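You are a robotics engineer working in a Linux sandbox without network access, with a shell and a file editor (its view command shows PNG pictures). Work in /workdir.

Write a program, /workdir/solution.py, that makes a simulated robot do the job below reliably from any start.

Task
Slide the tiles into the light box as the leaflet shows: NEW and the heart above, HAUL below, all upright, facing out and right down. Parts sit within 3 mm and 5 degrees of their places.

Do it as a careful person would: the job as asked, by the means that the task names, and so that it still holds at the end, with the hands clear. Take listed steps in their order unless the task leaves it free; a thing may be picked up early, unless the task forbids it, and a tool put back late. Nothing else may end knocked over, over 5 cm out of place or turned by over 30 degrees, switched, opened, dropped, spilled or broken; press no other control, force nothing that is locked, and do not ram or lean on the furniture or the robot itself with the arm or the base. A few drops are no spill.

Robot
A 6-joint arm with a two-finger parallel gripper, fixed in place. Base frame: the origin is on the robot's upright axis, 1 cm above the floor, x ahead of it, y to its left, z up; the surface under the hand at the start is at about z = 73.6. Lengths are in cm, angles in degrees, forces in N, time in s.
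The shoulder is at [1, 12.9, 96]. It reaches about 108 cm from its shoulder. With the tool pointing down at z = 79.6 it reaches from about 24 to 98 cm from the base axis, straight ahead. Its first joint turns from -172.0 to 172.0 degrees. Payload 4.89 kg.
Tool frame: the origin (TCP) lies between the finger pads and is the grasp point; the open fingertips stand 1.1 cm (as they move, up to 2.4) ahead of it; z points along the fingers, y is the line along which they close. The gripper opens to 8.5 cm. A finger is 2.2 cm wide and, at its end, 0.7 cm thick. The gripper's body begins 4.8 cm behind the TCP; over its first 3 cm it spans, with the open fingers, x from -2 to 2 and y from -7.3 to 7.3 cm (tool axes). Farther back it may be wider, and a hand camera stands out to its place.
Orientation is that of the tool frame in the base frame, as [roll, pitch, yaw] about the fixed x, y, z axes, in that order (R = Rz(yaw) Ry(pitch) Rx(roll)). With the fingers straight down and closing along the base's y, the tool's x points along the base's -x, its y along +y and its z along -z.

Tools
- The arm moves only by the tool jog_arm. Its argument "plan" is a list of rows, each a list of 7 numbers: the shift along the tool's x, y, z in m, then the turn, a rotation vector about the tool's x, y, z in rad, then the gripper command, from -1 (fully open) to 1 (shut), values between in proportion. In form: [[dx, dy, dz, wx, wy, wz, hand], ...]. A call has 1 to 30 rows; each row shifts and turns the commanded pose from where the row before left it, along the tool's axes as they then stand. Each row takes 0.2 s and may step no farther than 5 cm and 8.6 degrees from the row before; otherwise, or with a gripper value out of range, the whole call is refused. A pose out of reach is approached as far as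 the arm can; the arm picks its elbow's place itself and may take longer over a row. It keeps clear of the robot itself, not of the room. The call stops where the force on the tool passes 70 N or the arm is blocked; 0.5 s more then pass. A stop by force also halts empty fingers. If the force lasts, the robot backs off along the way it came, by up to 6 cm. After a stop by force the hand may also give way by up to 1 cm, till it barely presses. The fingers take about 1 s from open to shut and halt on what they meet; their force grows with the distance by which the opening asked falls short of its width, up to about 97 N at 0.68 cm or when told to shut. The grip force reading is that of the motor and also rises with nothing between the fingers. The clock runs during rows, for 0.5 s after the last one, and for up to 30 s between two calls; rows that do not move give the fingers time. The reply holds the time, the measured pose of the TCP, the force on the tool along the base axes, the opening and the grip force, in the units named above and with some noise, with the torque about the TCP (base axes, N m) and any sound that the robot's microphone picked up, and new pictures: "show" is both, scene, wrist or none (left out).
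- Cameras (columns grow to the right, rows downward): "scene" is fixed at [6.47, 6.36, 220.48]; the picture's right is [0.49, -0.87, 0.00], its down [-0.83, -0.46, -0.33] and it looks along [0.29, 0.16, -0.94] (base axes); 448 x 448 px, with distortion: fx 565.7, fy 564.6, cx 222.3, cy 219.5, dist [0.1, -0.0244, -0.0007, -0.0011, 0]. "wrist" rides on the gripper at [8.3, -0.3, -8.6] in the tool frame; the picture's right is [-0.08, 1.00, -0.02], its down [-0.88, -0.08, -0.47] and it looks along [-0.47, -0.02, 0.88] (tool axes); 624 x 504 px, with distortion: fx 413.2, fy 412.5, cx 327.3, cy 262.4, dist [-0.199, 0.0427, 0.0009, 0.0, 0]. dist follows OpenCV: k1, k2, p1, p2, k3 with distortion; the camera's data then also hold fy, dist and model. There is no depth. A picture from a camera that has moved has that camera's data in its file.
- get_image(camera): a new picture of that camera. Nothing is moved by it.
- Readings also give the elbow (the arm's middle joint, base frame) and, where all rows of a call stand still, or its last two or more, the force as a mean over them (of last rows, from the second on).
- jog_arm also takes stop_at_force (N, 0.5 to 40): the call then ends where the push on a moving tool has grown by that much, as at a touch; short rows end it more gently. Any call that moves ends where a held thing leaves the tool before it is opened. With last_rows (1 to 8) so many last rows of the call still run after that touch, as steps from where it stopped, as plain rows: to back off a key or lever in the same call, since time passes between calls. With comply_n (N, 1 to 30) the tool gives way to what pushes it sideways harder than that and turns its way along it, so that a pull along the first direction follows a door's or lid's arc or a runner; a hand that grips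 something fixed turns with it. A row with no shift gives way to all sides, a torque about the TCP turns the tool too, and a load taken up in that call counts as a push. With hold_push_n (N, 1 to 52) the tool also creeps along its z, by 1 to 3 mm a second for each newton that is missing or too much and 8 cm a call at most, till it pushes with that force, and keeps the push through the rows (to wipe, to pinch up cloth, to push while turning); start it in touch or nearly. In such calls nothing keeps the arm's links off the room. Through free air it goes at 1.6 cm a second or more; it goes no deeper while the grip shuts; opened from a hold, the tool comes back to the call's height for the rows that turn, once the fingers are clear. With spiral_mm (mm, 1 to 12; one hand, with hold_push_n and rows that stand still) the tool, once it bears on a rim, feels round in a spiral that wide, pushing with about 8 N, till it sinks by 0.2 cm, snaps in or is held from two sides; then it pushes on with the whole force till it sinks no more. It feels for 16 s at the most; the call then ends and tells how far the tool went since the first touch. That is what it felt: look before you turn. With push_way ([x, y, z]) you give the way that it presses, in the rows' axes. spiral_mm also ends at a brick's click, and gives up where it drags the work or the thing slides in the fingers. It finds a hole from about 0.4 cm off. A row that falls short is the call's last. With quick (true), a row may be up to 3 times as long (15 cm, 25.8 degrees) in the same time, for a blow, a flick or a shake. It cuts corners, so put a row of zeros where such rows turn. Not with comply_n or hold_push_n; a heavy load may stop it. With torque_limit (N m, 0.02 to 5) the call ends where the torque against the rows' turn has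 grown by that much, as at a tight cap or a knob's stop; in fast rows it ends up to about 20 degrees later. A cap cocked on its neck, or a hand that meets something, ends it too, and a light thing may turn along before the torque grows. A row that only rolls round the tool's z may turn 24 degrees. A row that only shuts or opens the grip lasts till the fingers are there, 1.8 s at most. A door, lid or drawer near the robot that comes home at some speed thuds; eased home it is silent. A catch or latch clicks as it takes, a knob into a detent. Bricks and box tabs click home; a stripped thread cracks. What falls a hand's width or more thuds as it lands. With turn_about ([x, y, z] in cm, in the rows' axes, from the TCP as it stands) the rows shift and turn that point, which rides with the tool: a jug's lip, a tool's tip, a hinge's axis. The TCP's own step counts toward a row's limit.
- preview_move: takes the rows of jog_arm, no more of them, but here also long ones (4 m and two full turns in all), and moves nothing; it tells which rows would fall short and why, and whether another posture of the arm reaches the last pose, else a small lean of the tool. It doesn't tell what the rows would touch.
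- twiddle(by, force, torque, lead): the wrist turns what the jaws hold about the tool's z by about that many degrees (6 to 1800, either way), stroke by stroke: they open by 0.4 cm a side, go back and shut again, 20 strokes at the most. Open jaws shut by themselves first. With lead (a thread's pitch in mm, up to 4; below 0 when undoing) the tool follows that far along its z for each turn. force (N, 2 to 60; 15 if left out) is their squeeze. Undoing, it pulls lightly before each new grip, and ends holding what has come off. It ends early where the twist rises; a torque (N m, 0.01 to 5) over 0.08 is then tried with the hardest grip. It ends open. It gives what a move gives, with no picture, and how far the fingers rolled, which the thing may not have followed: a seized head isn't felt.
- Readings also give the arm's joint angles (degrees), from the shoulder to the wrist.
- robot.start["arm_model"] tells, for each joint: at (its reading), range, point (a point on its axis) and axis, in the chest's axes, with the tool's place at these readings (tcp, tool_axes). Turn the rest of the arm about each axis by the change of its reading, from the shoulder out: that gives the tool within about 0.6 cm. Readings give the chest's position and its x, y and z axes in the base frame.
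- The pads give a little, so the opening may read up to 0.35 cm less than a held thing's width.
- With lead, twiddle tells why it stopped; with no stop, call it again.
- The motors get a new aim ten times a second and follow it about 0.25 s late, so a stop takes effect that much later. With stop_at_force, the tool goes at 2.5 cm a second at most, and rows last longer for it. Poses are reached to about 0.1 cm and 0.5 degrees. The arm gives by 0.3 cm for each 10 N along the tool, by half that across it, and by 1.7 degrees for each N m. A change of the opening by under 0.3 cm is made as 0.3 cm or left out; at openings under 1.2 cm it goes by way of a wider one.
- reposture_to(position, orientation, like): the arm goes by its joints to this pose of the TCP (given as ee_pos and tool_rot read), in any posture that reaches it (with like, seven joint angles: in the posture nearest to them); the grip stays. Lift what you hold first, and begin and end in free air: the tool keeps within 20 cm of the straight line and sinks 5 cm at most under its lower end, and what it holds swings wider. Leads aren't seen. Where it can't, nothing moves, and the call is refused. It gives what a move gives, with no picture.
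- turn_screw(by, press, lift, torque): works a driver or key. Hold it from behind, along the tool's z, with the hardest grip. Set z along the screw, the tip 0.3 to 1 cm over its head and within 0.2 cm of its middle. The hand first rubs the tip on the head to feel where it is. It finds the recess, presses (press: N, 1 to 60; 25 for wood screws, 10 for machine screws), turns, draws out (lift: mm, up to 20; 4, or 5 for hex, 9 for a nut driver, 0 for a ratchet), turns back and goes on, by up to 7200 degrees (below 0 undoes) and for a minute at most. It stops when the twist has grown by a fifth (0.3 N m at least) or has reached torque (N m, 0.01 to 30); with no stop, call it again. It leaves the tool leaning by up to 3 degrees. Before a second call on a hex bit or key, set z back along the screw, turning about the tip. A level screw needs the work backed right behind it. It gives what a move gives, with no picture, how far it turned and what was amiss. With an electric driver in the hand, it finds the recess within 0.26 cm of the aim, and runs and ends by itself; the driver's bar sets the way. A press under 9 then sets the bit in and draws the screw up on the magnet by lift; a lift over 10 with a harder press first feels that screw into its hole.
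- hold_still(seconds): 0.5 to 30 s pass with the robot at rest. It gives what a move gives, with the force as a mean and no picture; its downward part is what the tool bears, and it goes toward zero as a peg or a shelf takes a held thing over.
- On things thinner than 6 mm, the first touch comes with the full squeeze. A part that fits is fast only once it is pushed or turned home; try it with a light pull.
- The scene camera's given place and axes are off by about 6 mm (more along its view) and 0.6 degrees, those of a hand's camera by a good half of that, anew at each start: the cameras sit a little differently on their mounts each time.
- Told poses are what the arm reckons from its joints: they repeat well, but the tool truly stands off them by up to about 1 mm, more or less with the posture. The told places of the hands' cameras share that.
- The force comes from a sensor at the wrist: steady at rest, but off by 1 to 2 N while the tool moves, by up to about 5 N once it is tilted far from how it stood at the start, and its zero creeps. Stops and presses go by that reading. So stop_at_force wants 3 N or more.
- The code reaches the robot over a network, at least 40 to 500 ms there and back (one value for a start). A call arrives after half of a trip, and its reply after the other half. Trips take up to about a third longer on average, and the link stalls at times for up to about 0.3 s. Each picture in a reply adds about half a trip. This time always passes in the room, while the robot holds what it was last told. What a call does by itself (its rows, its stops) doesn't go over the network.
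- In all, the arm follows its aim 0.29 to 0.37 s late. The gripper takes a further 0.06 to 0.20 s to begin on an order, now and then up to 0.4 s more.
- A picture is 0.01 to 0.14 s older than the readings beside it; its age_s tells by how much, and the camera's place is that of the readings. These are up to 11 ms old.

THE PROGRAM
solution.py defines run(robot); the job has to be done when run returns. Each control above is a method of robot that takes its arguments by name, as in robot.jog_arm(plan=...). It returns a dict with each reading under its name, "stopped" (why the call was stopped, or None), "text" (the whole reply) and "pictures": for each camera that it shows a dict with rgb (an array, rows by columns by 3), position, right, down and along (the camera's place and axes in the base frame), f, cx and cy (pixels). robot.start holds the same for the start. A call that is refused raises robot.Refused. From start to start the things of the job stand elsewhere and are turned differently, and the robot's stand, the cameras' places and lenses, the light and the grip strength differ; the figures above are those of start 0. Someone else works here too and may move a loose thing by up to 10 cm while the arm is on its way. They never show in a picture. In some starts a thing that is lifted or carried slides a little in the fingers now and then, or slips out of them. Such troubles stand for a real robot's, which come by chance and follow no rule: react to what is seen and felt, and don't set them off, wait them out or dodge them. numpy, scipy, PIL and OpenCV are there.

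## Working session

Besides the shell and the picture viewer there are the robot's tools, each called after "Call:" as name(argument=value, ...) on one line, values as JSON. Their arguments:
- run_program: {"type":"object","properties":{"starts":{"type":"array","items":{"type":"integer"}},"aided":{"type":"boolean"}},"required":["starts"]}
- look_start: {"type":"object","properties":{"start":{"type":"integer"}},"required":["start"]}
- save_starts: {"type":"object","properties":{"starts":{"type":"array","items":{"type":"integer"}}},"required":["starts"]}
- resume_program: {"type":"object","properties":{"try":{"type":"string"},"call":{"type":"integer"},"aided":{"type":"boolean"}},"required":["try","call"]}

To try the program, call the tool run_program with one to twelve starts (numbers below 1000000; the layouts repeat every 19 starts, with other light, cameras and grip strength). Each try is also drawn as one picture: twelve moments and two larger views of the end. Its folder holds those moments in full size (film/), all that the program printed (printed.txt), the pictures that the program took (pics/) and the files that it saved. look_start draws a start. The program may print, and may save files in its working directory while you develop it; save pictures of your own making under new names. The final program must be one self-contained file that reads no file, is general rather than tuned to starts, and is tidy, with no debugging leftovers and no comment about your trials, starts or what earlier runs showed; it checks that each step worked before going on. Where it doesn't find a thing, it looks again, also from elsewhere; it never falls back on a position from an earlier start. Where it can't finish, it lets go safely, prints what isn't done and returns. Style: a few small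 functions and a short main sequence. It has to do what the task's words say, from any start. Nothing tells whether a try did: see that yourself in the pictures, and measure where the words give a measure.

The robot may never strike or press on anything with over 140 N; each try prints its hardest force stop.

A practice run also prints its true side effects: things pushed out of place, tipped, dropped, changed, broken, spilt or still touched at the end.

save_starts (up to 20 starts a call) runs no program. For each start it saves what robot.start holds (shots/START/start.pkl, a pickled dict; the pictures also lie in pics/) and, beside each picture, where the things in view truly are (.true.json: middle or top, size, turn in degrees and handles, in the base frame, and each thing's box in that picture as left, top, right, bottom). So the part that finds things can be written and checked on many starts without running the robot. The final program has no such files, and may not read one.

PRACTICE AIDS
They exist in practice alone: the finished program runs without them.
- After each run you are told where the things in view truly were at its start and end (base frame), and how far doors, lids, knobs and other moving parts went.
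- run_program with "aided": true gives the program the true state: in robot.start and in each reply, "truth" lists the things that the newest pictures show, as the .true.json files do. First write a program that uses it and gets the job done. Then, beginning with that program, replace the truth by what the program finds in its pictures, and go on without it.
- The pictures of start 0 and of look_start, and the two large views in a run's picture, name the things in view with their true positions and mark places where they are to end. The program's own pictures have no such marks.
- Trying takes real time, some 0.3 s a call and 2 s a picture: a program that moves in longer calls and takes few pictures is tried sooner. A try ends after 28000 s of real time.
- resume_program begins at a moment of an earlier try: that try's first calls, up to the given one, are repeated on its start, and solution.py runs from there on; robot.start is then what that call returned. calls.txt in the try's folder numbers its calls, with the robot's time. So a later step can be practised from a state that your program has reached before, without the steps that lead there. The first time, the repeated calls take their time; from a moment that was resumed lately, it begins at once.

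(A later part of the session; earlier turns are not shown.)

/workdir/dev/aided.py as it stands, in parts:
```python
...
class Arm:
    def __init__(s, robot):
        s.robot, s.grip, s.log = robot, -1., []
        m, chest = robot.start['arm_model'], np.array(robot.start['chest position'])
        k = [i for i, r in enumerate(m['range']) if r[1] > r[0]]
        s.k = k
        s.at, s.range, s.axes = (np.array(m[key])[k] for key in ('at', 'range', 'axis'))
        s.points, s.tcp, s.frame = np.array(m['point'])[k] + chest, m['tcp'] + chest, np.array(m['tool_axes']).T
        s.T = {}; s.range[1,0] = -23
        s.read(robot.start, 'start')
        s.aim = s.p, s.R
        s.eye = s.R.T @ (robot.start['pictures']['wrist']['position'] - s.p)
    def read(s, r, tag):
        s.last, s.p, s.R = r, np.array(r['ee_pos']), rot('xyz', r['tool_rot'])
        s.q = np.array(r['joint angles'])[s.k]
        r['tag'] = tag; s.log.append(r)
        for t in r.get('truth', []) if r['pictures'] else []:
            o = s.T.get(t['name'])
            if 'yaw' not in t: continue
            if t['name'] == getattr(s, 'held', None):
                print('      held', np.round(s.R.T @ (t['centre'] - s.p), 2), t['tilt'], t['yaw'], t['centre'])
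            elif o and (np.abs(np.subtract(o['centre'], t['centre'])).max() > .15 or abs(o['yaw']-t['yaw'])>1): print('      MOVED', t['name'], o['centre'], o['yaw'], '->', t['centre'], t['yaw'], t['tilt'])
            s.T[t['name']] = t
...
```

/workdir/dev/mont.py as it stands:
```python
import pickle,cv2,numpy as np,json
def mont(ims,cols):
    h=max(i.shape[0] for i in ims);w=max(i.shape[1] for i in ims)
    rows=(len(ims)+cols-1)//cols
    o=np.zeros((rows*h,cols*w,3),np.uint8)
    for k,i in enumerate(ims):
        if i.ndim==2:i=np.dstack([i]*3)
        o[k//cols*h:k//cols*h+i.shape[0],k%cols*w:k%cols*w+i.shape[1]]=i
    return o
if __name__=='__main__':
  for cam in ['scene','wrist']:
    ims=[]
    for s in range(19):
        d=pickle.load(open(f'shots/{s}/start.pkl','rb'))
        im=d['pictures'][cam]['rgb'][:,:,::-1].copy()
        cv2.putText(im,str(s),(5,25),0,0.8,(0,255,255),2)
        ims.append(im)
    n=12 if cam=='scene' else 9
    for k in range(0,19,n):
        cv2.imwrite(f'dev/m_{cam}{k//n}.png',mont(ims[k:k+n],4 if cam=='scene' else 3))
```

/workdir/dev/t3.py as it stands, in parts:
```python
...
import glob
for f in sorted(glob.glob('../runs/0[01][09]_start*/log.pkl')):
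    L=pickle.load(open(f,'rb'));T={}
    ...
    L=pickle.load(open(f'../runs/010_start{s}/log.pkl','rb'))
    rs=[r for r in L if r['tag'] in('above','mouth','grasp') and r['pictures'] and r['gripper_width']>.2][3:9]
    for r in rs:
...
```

View /workdir/dev/a.png

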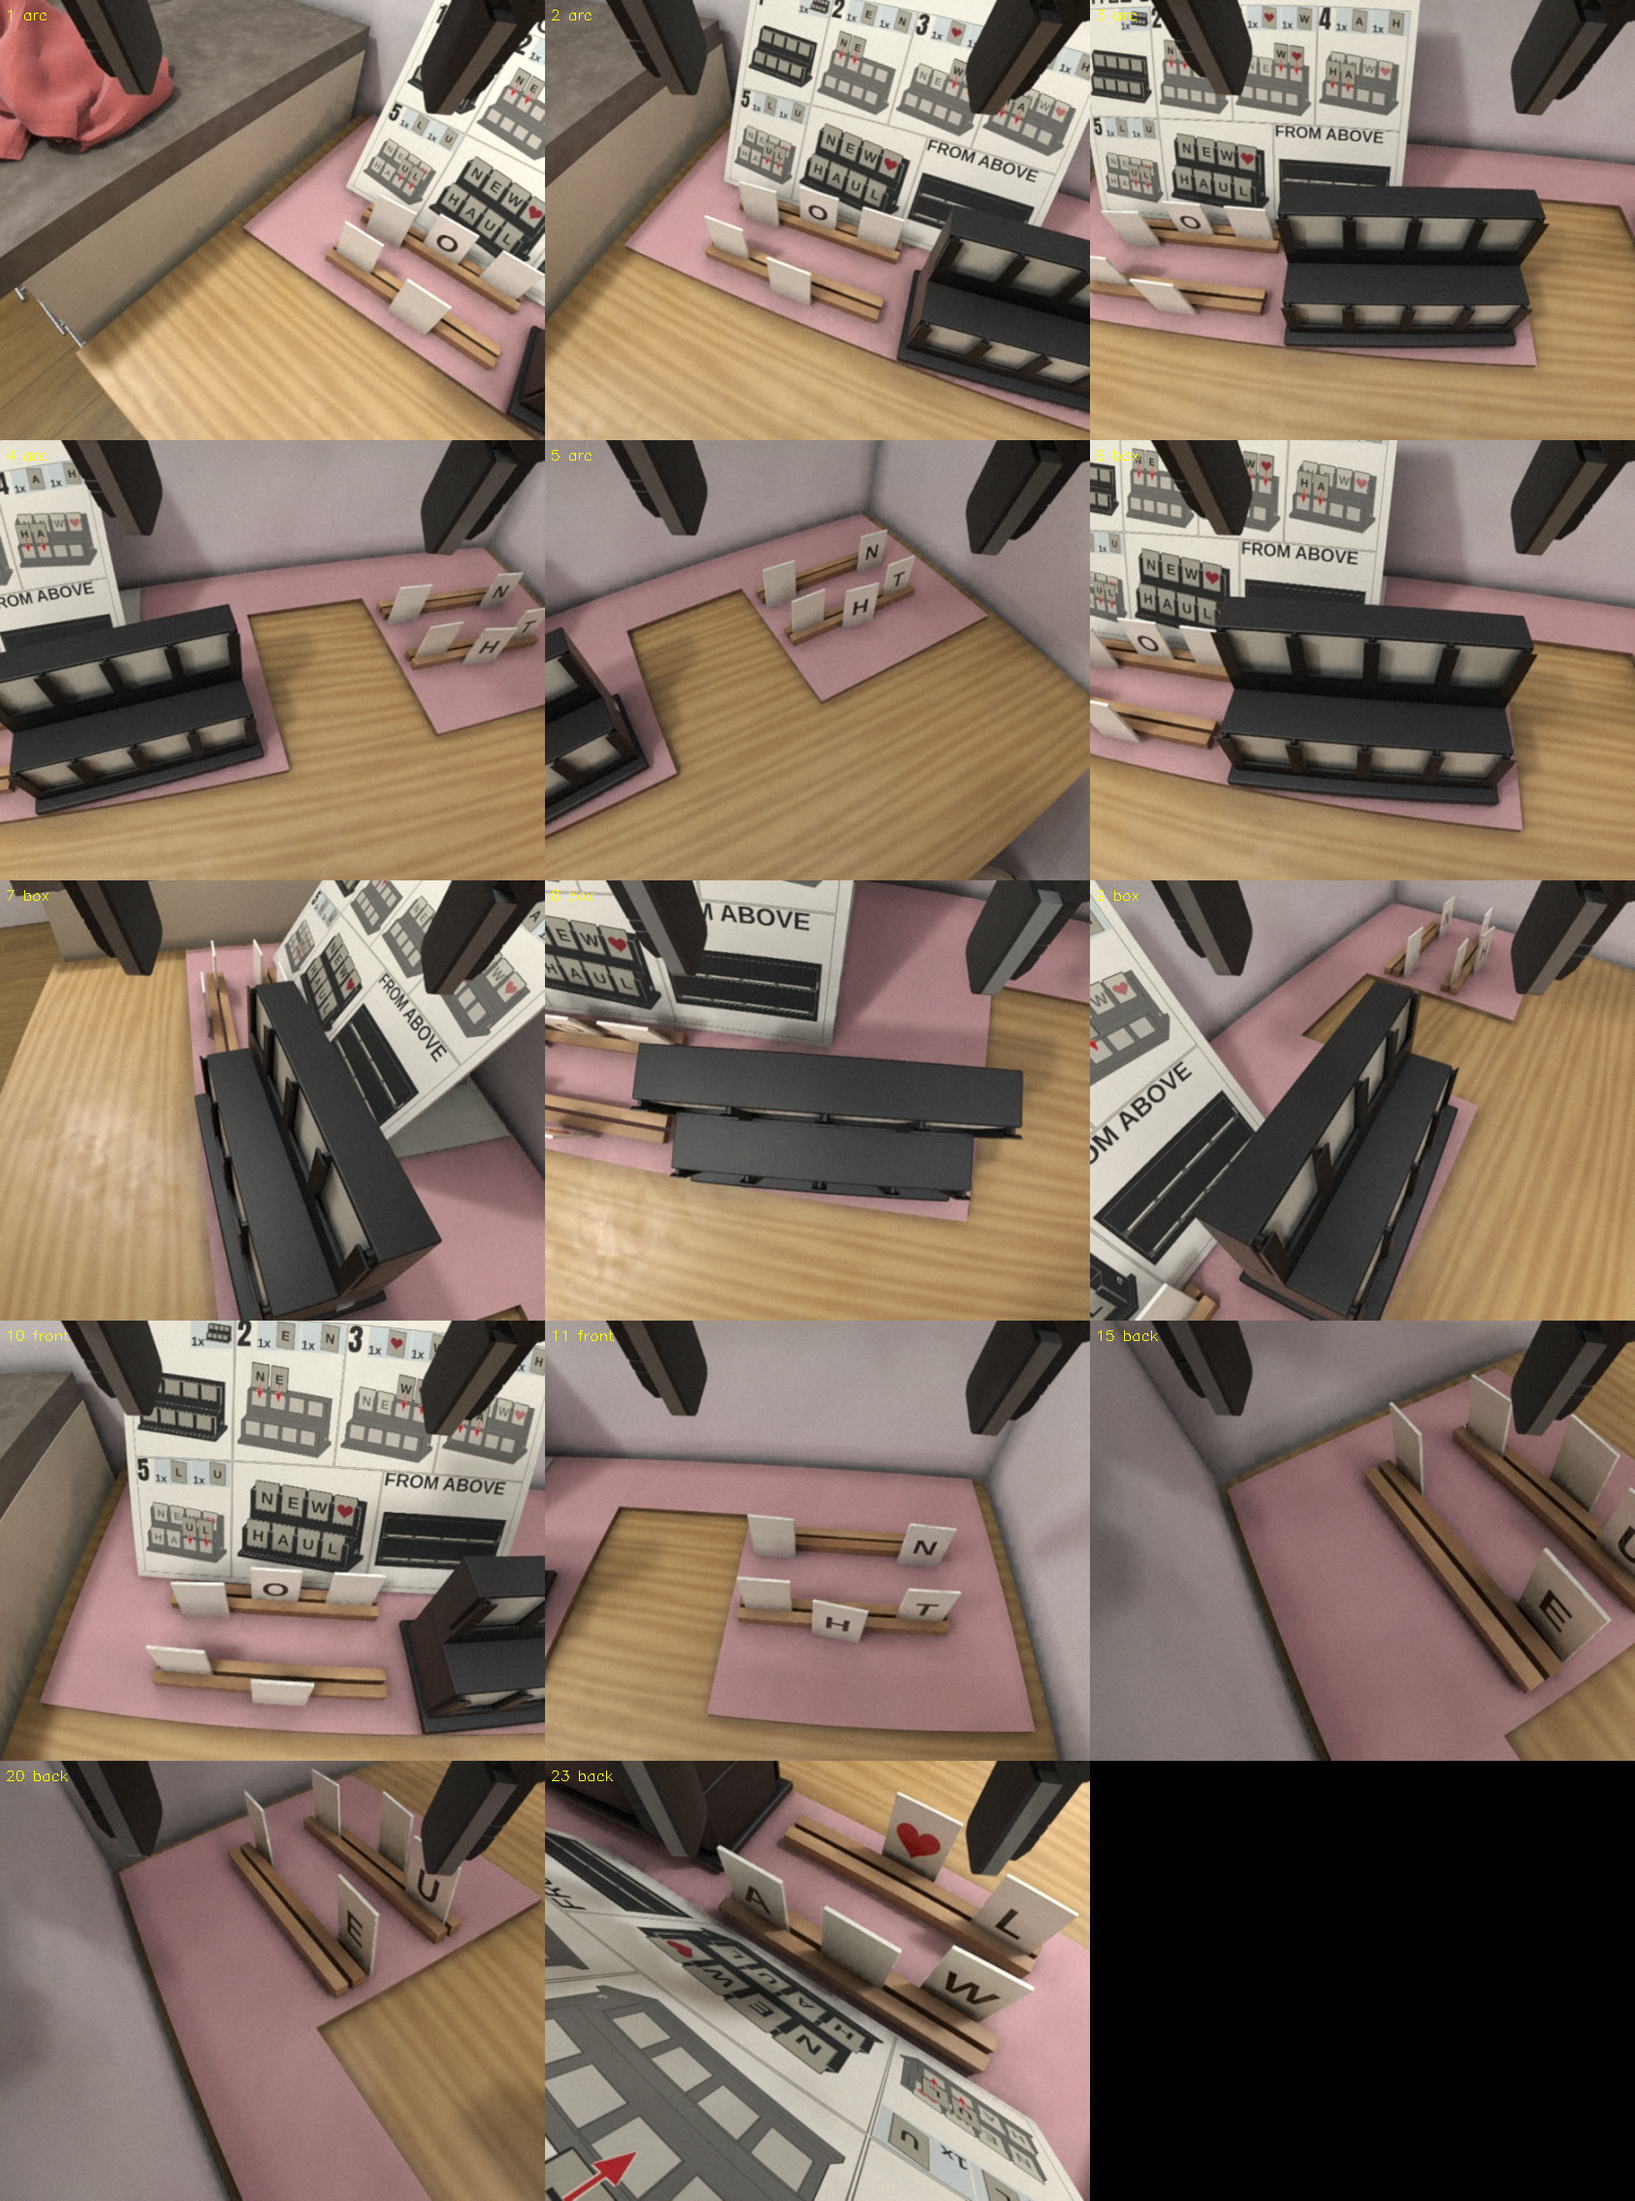

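View /workdir/start0/pics/000_scene.png

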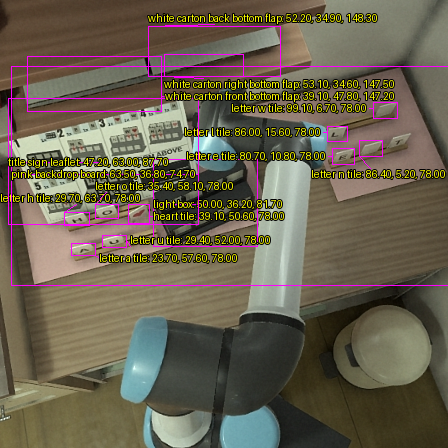

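```bash
mkdir -p /workdir/src && cd /workdir && cat > src/a_geo.py <<'EOF'
import cv2
import numpy as np
from numpy.linalg import inv, norm
from scipy.optimize import least_squares
from scipy.spatial.transform import Rotation


def place(x=0, y=0, z=0, yaw=0, pitch=0, roll=0):
    """A 4x4 pose, or a stack of them if the arguments are arrays."""
    values = np.stack(np.broadcast_arrays(x, y, z, roll, pitch, yaw), -1).astype(float)
    pose = np.tile(np.eye(4), values.shape[:-1] + (1, 1))
    pose[..., :3, :3] = Rotation.from_euler('xyz', values[..., 3:], degrees=True).as_matrix()
    pose[..., :3, 3] = values[..., :3]
    return pose


def grid(*axes):
    return np.stack(np.meshgrid(*axes, indexing='ij'), -1).reshape(-1, len(axes)).astype(float)


def apply(pose, points):
    return np.asarray(points) @ pose[..., :3, :3].swapaxes(-1, -2) + pose[..., None, :3, 3]


def unit(v):
    return v / (norm(v, axis=-1, keepdims=True) + 1e-9)


def bearing(v):
    return np.degrees(np.arctan2(v[1], v[0]))


def wrap(angle):
    return (angle + 180) % 360 - 180


def turn_of(pose):
    return Rotation.from_matrix(pose[..., :3, :3]).as_rotvec()


def ramp(value, zero, one):
    return np.clip((value - zero) / (one - zero), 0, 1)


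class Body:
    """A rigid thing made of blocks (x0, x1, y0, y1, z0, z1), with points along their edges."""

    def __init__(self, blocks, pose=np.eye(4), step=0.6):
        self.blocks, self.pose = np.sort(np.reshape(blocks, (-1, 3, 2))), pose
        points, along = [], []
        for block in self.blocks:
            for axis, (low, high) in enumerate(block):
                ticks = np.linspace(low, high, 2 * int((high - low) / step) + 3)[1::2]
                points.append(grid(*block[:axis], ticks, *block[axis + 1:]))
                along.append(np.tile(np.eye(3)[axis], (len(points[-1]), 1)))
        self.points, self.along = np.concatenate(points), np.concatenate(along)

    def distance(self, points):
        local = apply(inv(self.pose), points)[:, None]
        beyond = np.maximum(self.blocks[..., 0] - local, local - self.blocks[..., 1])
        return (norm(np.maximum(beyond, 0), axis=2) + np.minimum(beyond.max(2), 0)).min(1)

    def hides(self, eye, points, reach=1.0):
        """Whether the body cuts the lines of sight from the eye to the points."""
        local = apply(inv(self.pose), np.vstack([eye, points]))
        cuts = (self.blocks - local[0, :, None]) / (local[1:] - local[0] + 1e-9)[:, None, :, None]
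        enter, leave = cuts.min(3).max(2), cuts.max(3).min(2)
        return ((enter < leave) & (leave > 0) & (enter < reach)).any(1)

    def outline(self, eye):
        """Edge points on the silhouette (own frame) and the way outward at each (base frame)."""
        points = apply(self.pose, self.points)
        side = np.cross(unit(points - eye), self.along @ self.pose[:3, :3].T)
        left, right = (self.hides(eye, points + 0.01 * s * unit(side), 9) for s in (-1, 1))
        keep = (left != right) & (norm(side, axis=1) > 0.2)
        return self.points[keep], (unit(side) * np.where(left, 1, -1)[:, None])[keep]


TILE = [(-2.5, 2.5, -0.15, 0.15, -3.6, 3.6)]
BOX = [(-12.65, 12.65, -5.8, 5.8, 0, 1.15), (-12, 12, -3.8, 4.7, 1.15, 7.4), (-12, 12, 1.2, 4.7, 7.4, 14.6),
       (-12, 12, -4.5, -3.8, 1.15, 2.8), (-12, 12, 0.5, 1.2, 8.4, 10)]
BOX += [(x - 0.6, x + 0.6, y, y + 0.3, z, z + 4.5) for x in np.arange(-2, 3) * 5.7 for y, z in ((-4.5, 2.8), (0.5, 10))]
BOARD = [(-57.5, 57.5, -17.5, 17.5, -0.01, 0)]
LEAFLET = [(-21, 21, 0, 0.2, 0, 29.7)]


def fingertip(width):
    return np.sqrt(5.715 ** 2 - (width / 2 - 0.5) ** 2) - 3.3


def hand(pose, width):
    w, tip = width / 2, fingertip(width)
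    blocks = [(-x, x, s * w, s * (w + y), tip - z0, tip - z1) for s in (-1, 1)
              for x, y, z0, z1 in ((1.1, 0.8, 2, 0), (1.2, 1.6, 4, 2), (2, 3.4, 7, 4))]
    return Body(blocks, pose, 1.0)
EOF
cat > src/b_see.py <<'EOF'
from a_geo import *


def sample(image, uv):
    flat = np.float32(uv).reshape(len(uv), -1, 2)
    found = cv2.remap(image, flat, None, cv2.INTER_LINEAR, borderMode=cv2.BORDER_REPLICATE)
    return found.reshape(uv.shape[:-1] + image.shape[2:])


class View:
    """A wrist picture. All views share the correction of the camera's mount and its white point."""
    mount, white = np.eye(4), np.full(3, 220.0)

    def __init__(self, picture, fingers):
        self.picture, self.fingers = picture, fingers
        self.rgb = cv2.GaussianBlur(np.float32(picture['rgb']), (0, 0), 0.7)
        self.told = place(*picture['position'])
        self.told[:3, :3] = np.transpose([picture[axis] for axis in ('right', 'down', 'along')])

    @property
    def eye(self):
        return (self.told @ View.mount)[:3, 3]

    def project(self, points):
        lens = self.picture
        k1, k2, p1, p2 = lens['dist'][:4]
        local = apply(inv(self.told @ View.mount), np.reshape(points, (-1, 3)))
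        x, y = np.clip(local[:, :2] / np.maximum(local[:, 2:], 1e-3), -2, 2).T
        r2 = x * x + y * y
        gain = 1 + k1 * r2 + k2 * r2 * r2 + 2 * p1 * y + 2 * p2 * x + (r2 > 1.8)
        uv = np.stack([lens['f'] * (x * gain + p2 * r2) + lens['cx'], lens['fy'] * (y * gain + p1 * r2) + lens['cy']], -1)
        return uv.reshape(np.shape(points)[:-1] + (2,))

    def frames(self, uv):
        return (uv[..., 0] > 4) & (uv[..., 1] > 4) & (uv[..., 0] < self.rgb.shape[1] - 5) & (uv[..., 1] < self.rgb.shape[0] - 5)

    def sees(self, points, others):
        hidden = [body.hides(self.eye, points, 0.995) for body in [self.fingers, *others]]
        return self.frames(self.project(points)) & ~np.any(hidden, 0)

    def colour(self, name):
        """Per pixel: 1 for the named colour, -1 for one that rules it out, 0 for neither."""
        red, green, blue = np.log((cv2.GaussianBlur(self.rgb, (0, 0), 1.2) + 1) / View.white).transpose(2, 0, 1)
        rosy, woody, light = ramp(red - green, 0.13, 0.21), ramp(green - blue, 0.11, 0.19), ramp(green, -1.0, -0.75)
        return np.float32({'black': 1 - 2 * light, 'white': light * (1 - 2 * np.maximum(rosy, woody)),
                           'pink': light * (rosy * (1 - woody) * (red - green < 0.45) - woody)}[name])

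    def edges(self, blur):
        """Strength and direction (as a doubled angle) of the edges near each pixel."""
        gx, gy = (cv2.Sobel(cv2.GaussianBlur(self.rgb, (0, 0), 1), cv2.CV_32F, *way) / 8 for way in ((1, 0), (0, 1)))
        field = np.dstack([(gx * gx - gy * gy).sum(2), 2 * (gx * gy).sum(2)]) / ((gx * gx + gy * gy).sum(2)[..., None] + 60)
        return cv2.GaussianBlur(field, (0, 0), blur).view(np.complex64)[..., 0]

    def match(self, body, others, reach, brighter):
        """Pair the body's visible outline with the edges found within reach pixels of it."""
        local, outward = body.outline(self.eye)
        points = apply(body.pose, local)
        seen = self.sees(points + 0.2 * outward, others) & self.sees(points - 0.1 * outward, others)
        if not seen.any():
            return np.zeros((0, 3)), np.zeros((0, 2)), np.zeros((0, 2)), np.zeros(0)
        local, points, outward = local[seen], points[seen], outward[seen]
        uv = self.project(points)
        along = unit(self.project(points + 0.01 * np.cross(unit(points - self.eye), outward)) - uv)
        normal = along[:, ::-1] * (1, -1)
        steps = np.arange(-reach - 1, reach + 1.1, 0.25)
        strip = uv[:, None, None] + steps[:, None, None] * normal[:, None, None] + np.arange(-2, 3)[:, None] * along[:, None, None]
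        profile = sample(self.rgb, strip).mean(2)
        drop, steps = profile[:, :-8] - profile[:, 8:], steps[4:-4]
        strength = norm(drop, axis=2) * np.where(drop.sum(2) * brighter < 0, 0.4, 1)
        peaks = (strength[:, 1:-1] >= strength[:, :-2]) & (strength[:, 1:-1] > strength[:, 2:])
        merit = peaks * np.sqrt(strength[:, 1:-1]) * (strength[:, 1:-1] > 5) * np.exp(-(steps[1:-1] / reach) ** 2)
        offset = np.where(merit.max(1) > 0, steps[1:-1][merit.argmax(1)], np.inf)
        found = np.isfinite(offset)
        return local[found], uv[found] + offset[found, None] * normal[found], normal[found], offset


def fit(body, views, others, give, reaches=(8, 5, 3, 2), brighter=1, calibrate=False):
    """Move the body, by about give per axis, till its outline lies on the edges in the views."""
    start, mount = body.pose, View.mount

    def misfit(x):
        body.pose = start @ place(*x[:6] * give)
        if calibrate:
            View.mount = mount @ place(*x[6:])
        return np.concatenate([x * .3] + [((view.project(apply(body.pose, local)) - uv) * normal).sum(1)
                                     for view, (local, uv, normal, _) in zip(views, matches)])

    x = np.zeros(12 if calibrate else 6)
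    for reach in reaches:
        matches = [view.match(body, others, reach, brighter) for view in views]
        x = least_squares(misfit, x, loss='cauchy', f_scale=reach / 4, max_nfev=12).x
        misfit(x)
    return [view.match(body, others, 3, brighter)[3] for view in views]


def search(face, colour, views, poses, give, blur, apart=3):
    """Yield poses, best first, at which a face of this colour shows its rim in the views."""
    maps = [(view, view.colour(colour), view.edges(blur)) for view in views]

    def score(poses):
        points = apply(poses, face.reshape(-1, 3)).reshape(len(poses), *face.shape)
        total, count = np.zeros(len(poses)), np.zeros(len(poses))
        for view, tint, edges in maps:
            uv = view.project(points)
            framed = view.frames(uv).all(1)
            (rim_x, rim_y), _, (in_x, in_y) = np.rint(uv * framed[:, None, :, None]).astype(int).transpose(1, 3, 0, 2)
            way = unit(uv[:, 1] - uv[:, 0]) @ (1, -1j)
            inside, rim = tint[in_y, in_x], -(edges[rim_y, rim_x] * way * way).real
            total += (framed * np.where(inside > 0, inside * rim, 0.3 * inside)).mean(1)
            count += framed.mean(1)
        return total / (count + 1)

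    scores = np.concatenate([score(part) for part in np.array_split(poses, len(poses) // 500 + 1)])
    random = np.random.default_rng(0)
    while len(poses):
        near = norm(poses[:, :3, 3] - poses[scores.argmax(), :3, 3], axis=1) < apart
        best = poses[near][np.argsort(-scores[near])[:10]]
        for shrink in np.geomspace(1, 0.2, 7):
            tries = np.concatenate([best, best.repeat(30, 0) @ place(*(random.normal(size=(30 * len(best), 6)) * give * shrink).T)])
            merit = score(tries)
            best = tries[np.argsort(-merit)[:10]]
        yield best[0], merit.max()
        poses, scores = poses[~near], scores[~near]


def rim(corners, inset, count=5):
    """For points round a flat outline: each point, one a little along the rim and one inside it."""
    corners = np.array(corners, float)
    along = np.roll(corners, -1, 0) - corners
    points = corners[:, None] + along[:, None] * np.linspace(0, 1, 2 * count + 1)[1::2, None]
    return np.stack([points, points + 0.1 * unit(along)[:, None], points + inset * unit(np.roll(along, -1, 0))[:, None]]).reshape(3, -1, 3)
EOF
cat > dev/ev.py <<'EOF'
import sys,pickle,time,glob
sys.path[:0]=['/workdir/src','/workdir/dev']
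from b_see import *
from mont import mont
RUNS=['runs/009_start17']+['runs/010_start%d'%i for i in (1,5,6,8,10,15)]
def load(run):
    L=pickle.load(open('/workdir/'+run+'/log.pkl','rb')); vs=[]; T={}
    for r in L:
        if 'wrist' in r['pictures']:
            for t in r.get('truth',[]):
                if 'yaw' in t: T[t['name']]=t
            v=View(r['pictures']['wrist'],hand(place(*r['ee_pos'],*r['tool_rot'][::-1]),r['gripper_width'])); v.tag=r['tag']; v.T=dict(T); v.r=r; vs.append(v)
    View.mount=np.eye(4)
    px=np.concatenate([v.rgb[::4,::4].reshape(-1,3) for v in vs if v.tag=='arc'])
    View.white=np.median(px[px.min(1)>=np.percentile(px.min(1),94)],0)
    return vs
def draw(v,bodies,others=[],sc=1,allp=False):
    im=cv2.resize(v.picture['rgb'][...,::-1],None,fx=sc,fy=sc,interpolation=cv2.INTER_CUBIC)
    for b in bodies:
        P=apply(b.pose,b.points if allp else b.outline(v.eye)[0])
        if not len(P): continue
        ok=v.sees(P,[o for o in others if o is not b]) if b is not v.fingers else np.ones(len(P),bool)
        for u in v.project(P[ok]): cv2.circle(im,tuple(np.int32(((u+.5)*sc-.5)*16)),16,(0,255,0),-1,cv2.LINE_AA,4)
    im=im[::-1,::-1].copy(); cv2.putText(im,v.tag,(5,20),0,.6,(0,255,255),1); return im
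def tpose(t,dz=0): return place(*np.add(t['centre'],[0,0,dz]),t['yaw'])
def err(A,B):
    D=inv(A)@B; return np.round(np.r_[D[:3,3],np.degrees(turn_of(D))],2)
np.set_printoptions(suppress=True,linewidth=170,precision=2)
EOF
cat > dev/e1.py <<'EOF'
from ev import *
ims=[]
for run in RUNS[2:4]:
    vs=load(run)
    for tag in ('box','near','mouth'):
        v=[v for v in vs if v.tag==tag][1]; ims.append(draw(v,[v.fingers,Body(BOX,tpose(v.T['light box'],-7.3))]))
cv2.imwrite('/workdir/dev/a.png',mont(ims,3))
EOF
python3 dev/e1.py
```

```text
(no output)
```

View /workdir/dev/a.png

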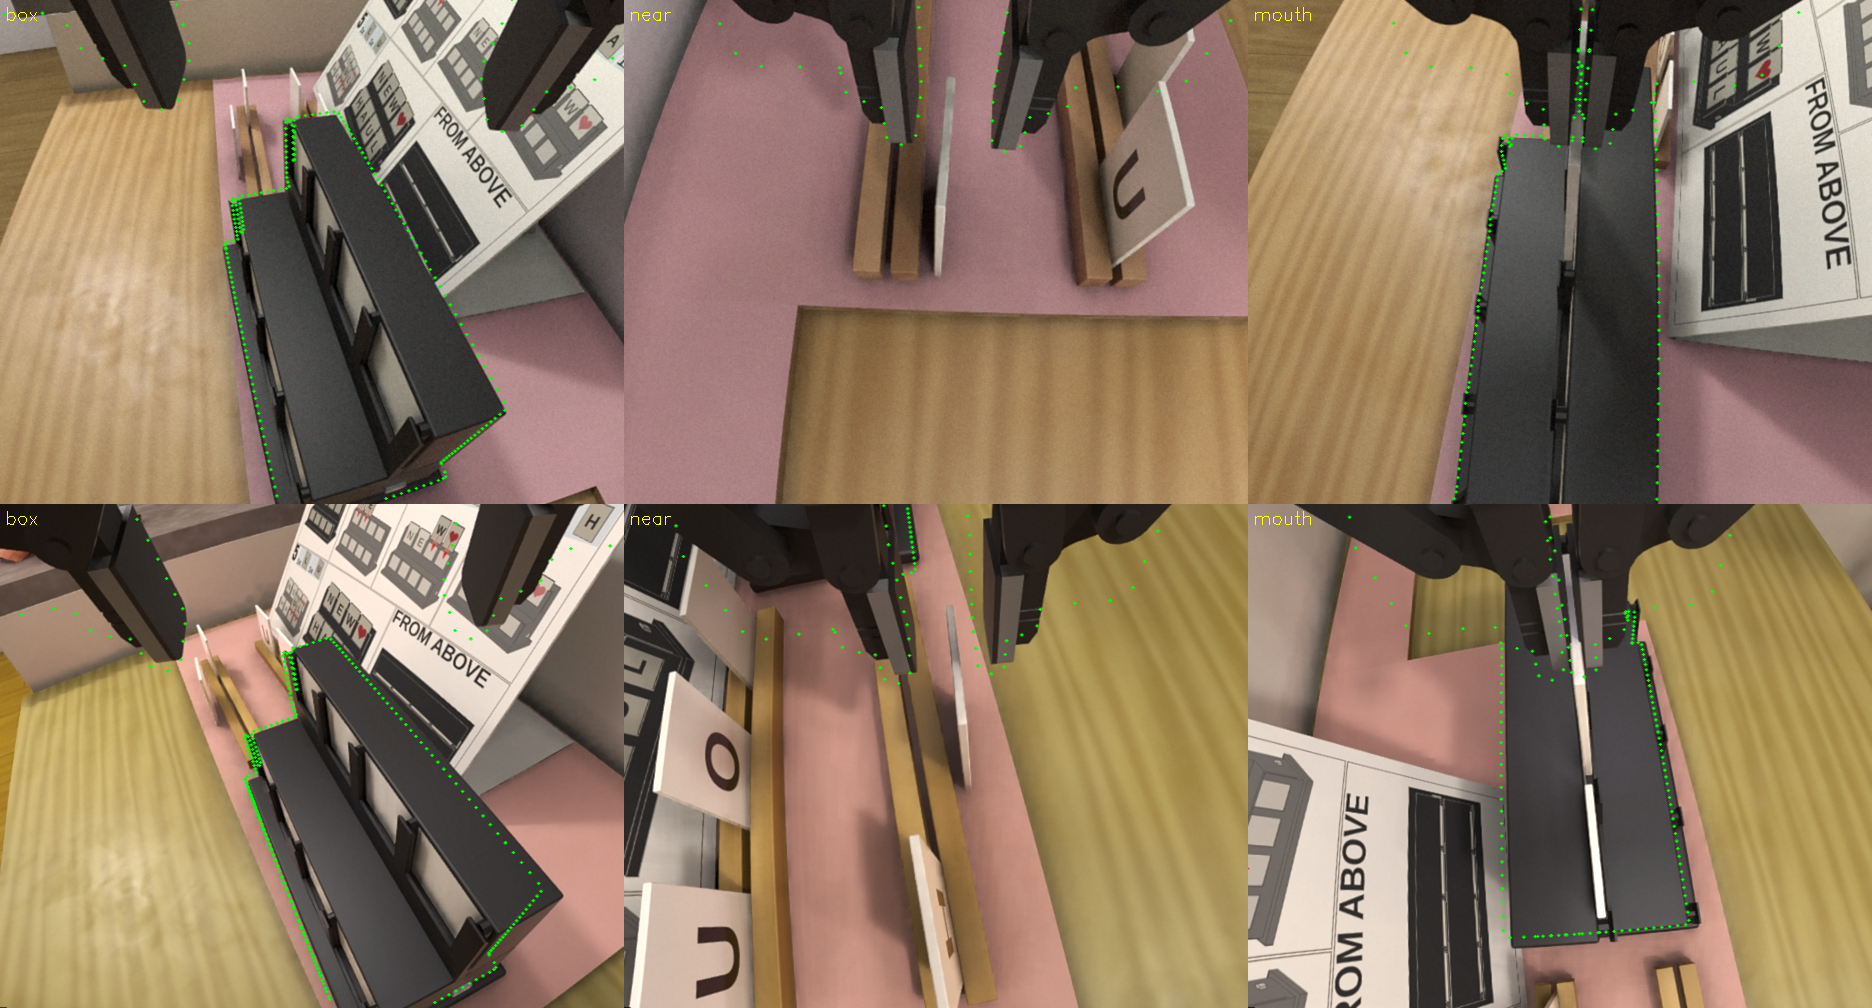

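```bash
cd /workdir && cat > dev/e2.py <<'EOF'
from ev import *
BOX_RIM = np.concatenate([rim([(-12, 1.2, 14.6), (12, 1.2, 14.6), (12, 4.7, 14.6), (-12, 4.7, 14.6)], 1.2),
                          rim([(-12, -3.8, 7.4), (12, -3.8, 7.4), (12, 1.2, 7.4), (-12, 1.2, 7.4)], 1.2),
                          rim([(-12.6, -5.8, 0), (12.6, -5.8, 0), (12.6, 5.8, 0), (-12.6, 5.8, 0)], 1.2)], 1)
ims=[];out={}
for run in RUNS:
    vs=load(run); arc=[v for v in vs if v.tag=='arc']; t0=time.time()
    P=grid(np.arange(10,100,2),np.arange(-20,80,2),[75.5])
    sc=np.zeros(len(P));
    for v in arc:
        uv=v.project(P+(0,0,6)); sc+=v.frames(uv)*sample(cv2.blur(v.colour('black'),(15,15)),uv)
    P=P[sc>1]
    poses=np.concatenate([place(*P.T,yaw) for yaw in range(0,360,12)])
    S=search(BOX_RIM,'black',arc,poses,(1,1,1,5,0,0),7,6)
    c=[next(S) for i in range(3)]
    tr=tpose(arc[-1].T['light box'],-7.3)
    print(run,View.white,len(poses),[round(s,2) for p,s in c],err(tr,c[0][0]),round(time.time()-t0,1))
    box=Body(BOX,max(c,key=lambda c:c[1])[0])
    o=fit(box,arc,[],(1,1,1,3,1,1),(12,8,5),-1); print('  arc',err(tr,box.pose))
    use=[v for v in vs if v.tag in('arc','box','front','back')]
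    o=fit(box,use,[],(1,1,1,3,1,1),(24,16,10,6,3,2),-1,True)
    print('  cal',err(tr,box.pose),'mount',err(np.eye(4),View.mount),[(len(a),round(np.mean(abs(a)<1.1),2)) for a in o if len(a)],round(time.time()-t0,1))
    out[run]=(View.mount,box.pose)
    ims.append(draw([v for v in vs if v.tag=='box'][1],[box]))
pickle.dump(out,open('/workdir/dev/cal.pkl','wb'))
cv2.imwrite('/workdir/dev/a.png',mont(ims[:6],3))
EOF
python3 dev/e2.py 2>&1 | sed 's/np.float64//g'
```

```text
runs/009_start17 [219.76 188.25 171.54] 3420 [(0.12), (0.1), (0.01)] [0.22 0.26 0.29 0.   0.   0.65] 0.7
  arc [-0.26  0.45 -0.06 -0.41  0.28  0.02]
  cal [-0.01 -0.02 -0.06 -0.08  0.7   0.47] mount [ 0.23 -0.24  0.02 -0.14  0.31 -0.38] [(77, (0.62)), (191, (0.74)), (201, (0.81)), (74, (0.43)), (177, (0.82)), (151, (0.69)), (141, (0.96)), (192, (0.9)), (185, (0.71)), (145, (0.94)), (75, (0.28)), (139, (0.84)), (109, (0.61)), (7, (0.29)), (9, (1.0))] 4.0
runs/010_start1 [219.63 200.6  198.83] 6330 [(0.13), (0.02), (-0.02)] [ 0.41 -0.05 -0.07  0.    0.    0.31] 0.8
  arc [ 0.51  0.36 -0.31  0.16 -0.73 -0.26]
  cal [ 0.16  0.08 -0.07  0.07 -0.21 -0.08] mount [-0.02 -0.21 -0.53 -0.37  0.35  0.25] [(109, (0.46)), (109, (0.43)), (68, (0.72)), (173, (0.92)), (144, (0.61)), (189, (0.74)), (194, (0.87)), (235, (0.86)), (84, (0.68)), (30, (0.43)), (76, (0.33))] 3.4
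runs/010_start5 [227.13 222.33 209.18] 3960 [(0.14), (0.03), (0.01)] [-0.16 -0.53 -0.    0.    0.   -0.07] 0.7
  arc [-0.29 -0.3   0.06  1.36  0.23  0.22]
  cal [-0.09 -0.04 -0.04 -0.15  0.11 -0.28] mount [ 0.1   0.22  0.23 -0.12 -0.43  0.32] [(30, (0.8)), (102, (0.57)), (175, (0.74)), (149, (0.54)), (68, (0.37)), (176, (0.59)), (183, (0.79)), (200, (0.76)), (190, (0.77)), (79, (0.7)), (9, (0.33)), (61, (0.57))] 3.5
runs/010_start6 [245.55 229.46 216.39] 4710 [(0.11), (0.01), (0.11)] [ 0.44 -0.4   0.47  0.    0.    0.34] 0.8
  arc [ 0.48 -0.47  0.63  0.93 -0.22  0.2 ]
  cal [ 0.05 -0.02 -0.1   0.    0.01  0.33] mount [ 0.33 -0.07  0.93 -0.16  0.08  0.23] [(165, (0.67)), (166, (0.69)), (170, (0.65)), (173, (0.62)), (98, (0.42)), (176, (0.64)), (220, (0.81)), (193, (0.89)), (182, (0.8)), (69, (0.35)), (33, (0.58)), (88, (0.34))] 3.8
runs/010_start8 [224.12 215.34 185.88] 4200 [(0.11), (0.03), (0.02)] [-0.03 -0.26 -0.52  0.    0.   -1.07] 0.8
  arc [ 0.15 -0.2  -0.36 -0.09 -0.93 -0.78]
  cal [ 0.01 -0.   -0.12  0.07 -0.09 -0.2 ] mount [-0.22  0.03 -0.25 -0.58  0.28 -0.07] [(58, (0.62)), (93, (0.71)), (146, (0.8)), (51, (0.71)), (169, (0.82)), (192, (0.88)), (206, (0.86)), (66, (0.27))] 3.1
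runs/010_start10 [197.67 197.76 165.19] 4290 [(0.11), (-0.01), (-0.01)] [-0.14  0.07  0.2   0.    0.   -0.31] 0.8
  arc [-0.13  0.31  0.22  1.17  0.01 -0.49]
  cal [-0.05 -0.   -0.05 -0.02  0.01 -0.18] mount [-0.12 -0.52  0.21 -0.35 -0.   -0.21] [(194, (0.81)), (194, (0.75)), (172, (0.62)), (175, (0.63)), (73, (0.59)), (176, (0.59)), (177, (0.76)), (195, (0.89)), (208, (0.83)), (64, (0.36)), (13, (0.54)), (60, (0.58))] 3.6
runs/010_start15 [214.35 209.8  182.31] 4200 [(0.11), (0.02), (0.03)] [ 0.27 -0.15  0.19  0.    0.   -1.2 ] 0.8
  arc [ 0.22 -0.22  0.59  0.72  0.73 -0.32]
  cal [ 0.03  0.11 -0.12  0.03  0.45 -0.43] mount [ 0.27 -0.13  0.73 -0.09 -0.03  0.03] [(51, (0.57)), (118, (0.85)), (156, (0.65)), (68, (0.78)), (172, (0.83)), (193, (0.9)), (176, (0.85)), (49, (0.41)), (7, (0.43)), (17, (0.82))] 3.6
```

```bash
cd /workdir && cat > dev/e3.py <<'EOF'
from ev import *
cal=pickle.load(open('/workdir/dev/cal.pkl','rb'))
run=RUNS[int(sys.argv[1])]; vs=load(run); View.mount,p=cal[run]; box=Body(BOX,p)
ims=[]
for v in [v for v in vs if v.tag=='box'][:3]+[v for v in vs if v.tag=='front'][:1]:
    sc=1.6
    im=cv2.resize(np.uint8(255*(v.picture['rgb'][...,::-1]/255)**.6),None,fx=sc,fy=sc,interpolation=cv2.INTER_CUBIC)
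    l,uv,n,o=v.match(box,[],4,-1); u0=v.project(apply(box.pose,l))
    for a,b in zip(u0,uv):
        f=lambda u:tuple(np.int32(((u+.5)*sc-.5)*16))
        cv2.line(im,f(a),f(a+(b-a)*8),(0,255,0),1,cv2.LINE_AA,4); cv2.circle(im,f(a),12,(0,0,255),-1,cv2.LINE_AA,4)
    ims.append(im[::-1,::-1])
cv2.imwrite('/workdir/dev/a.png',mont(ims,2))
EOF
python3 dev/e3.py 3
```

```text
(no output)
```

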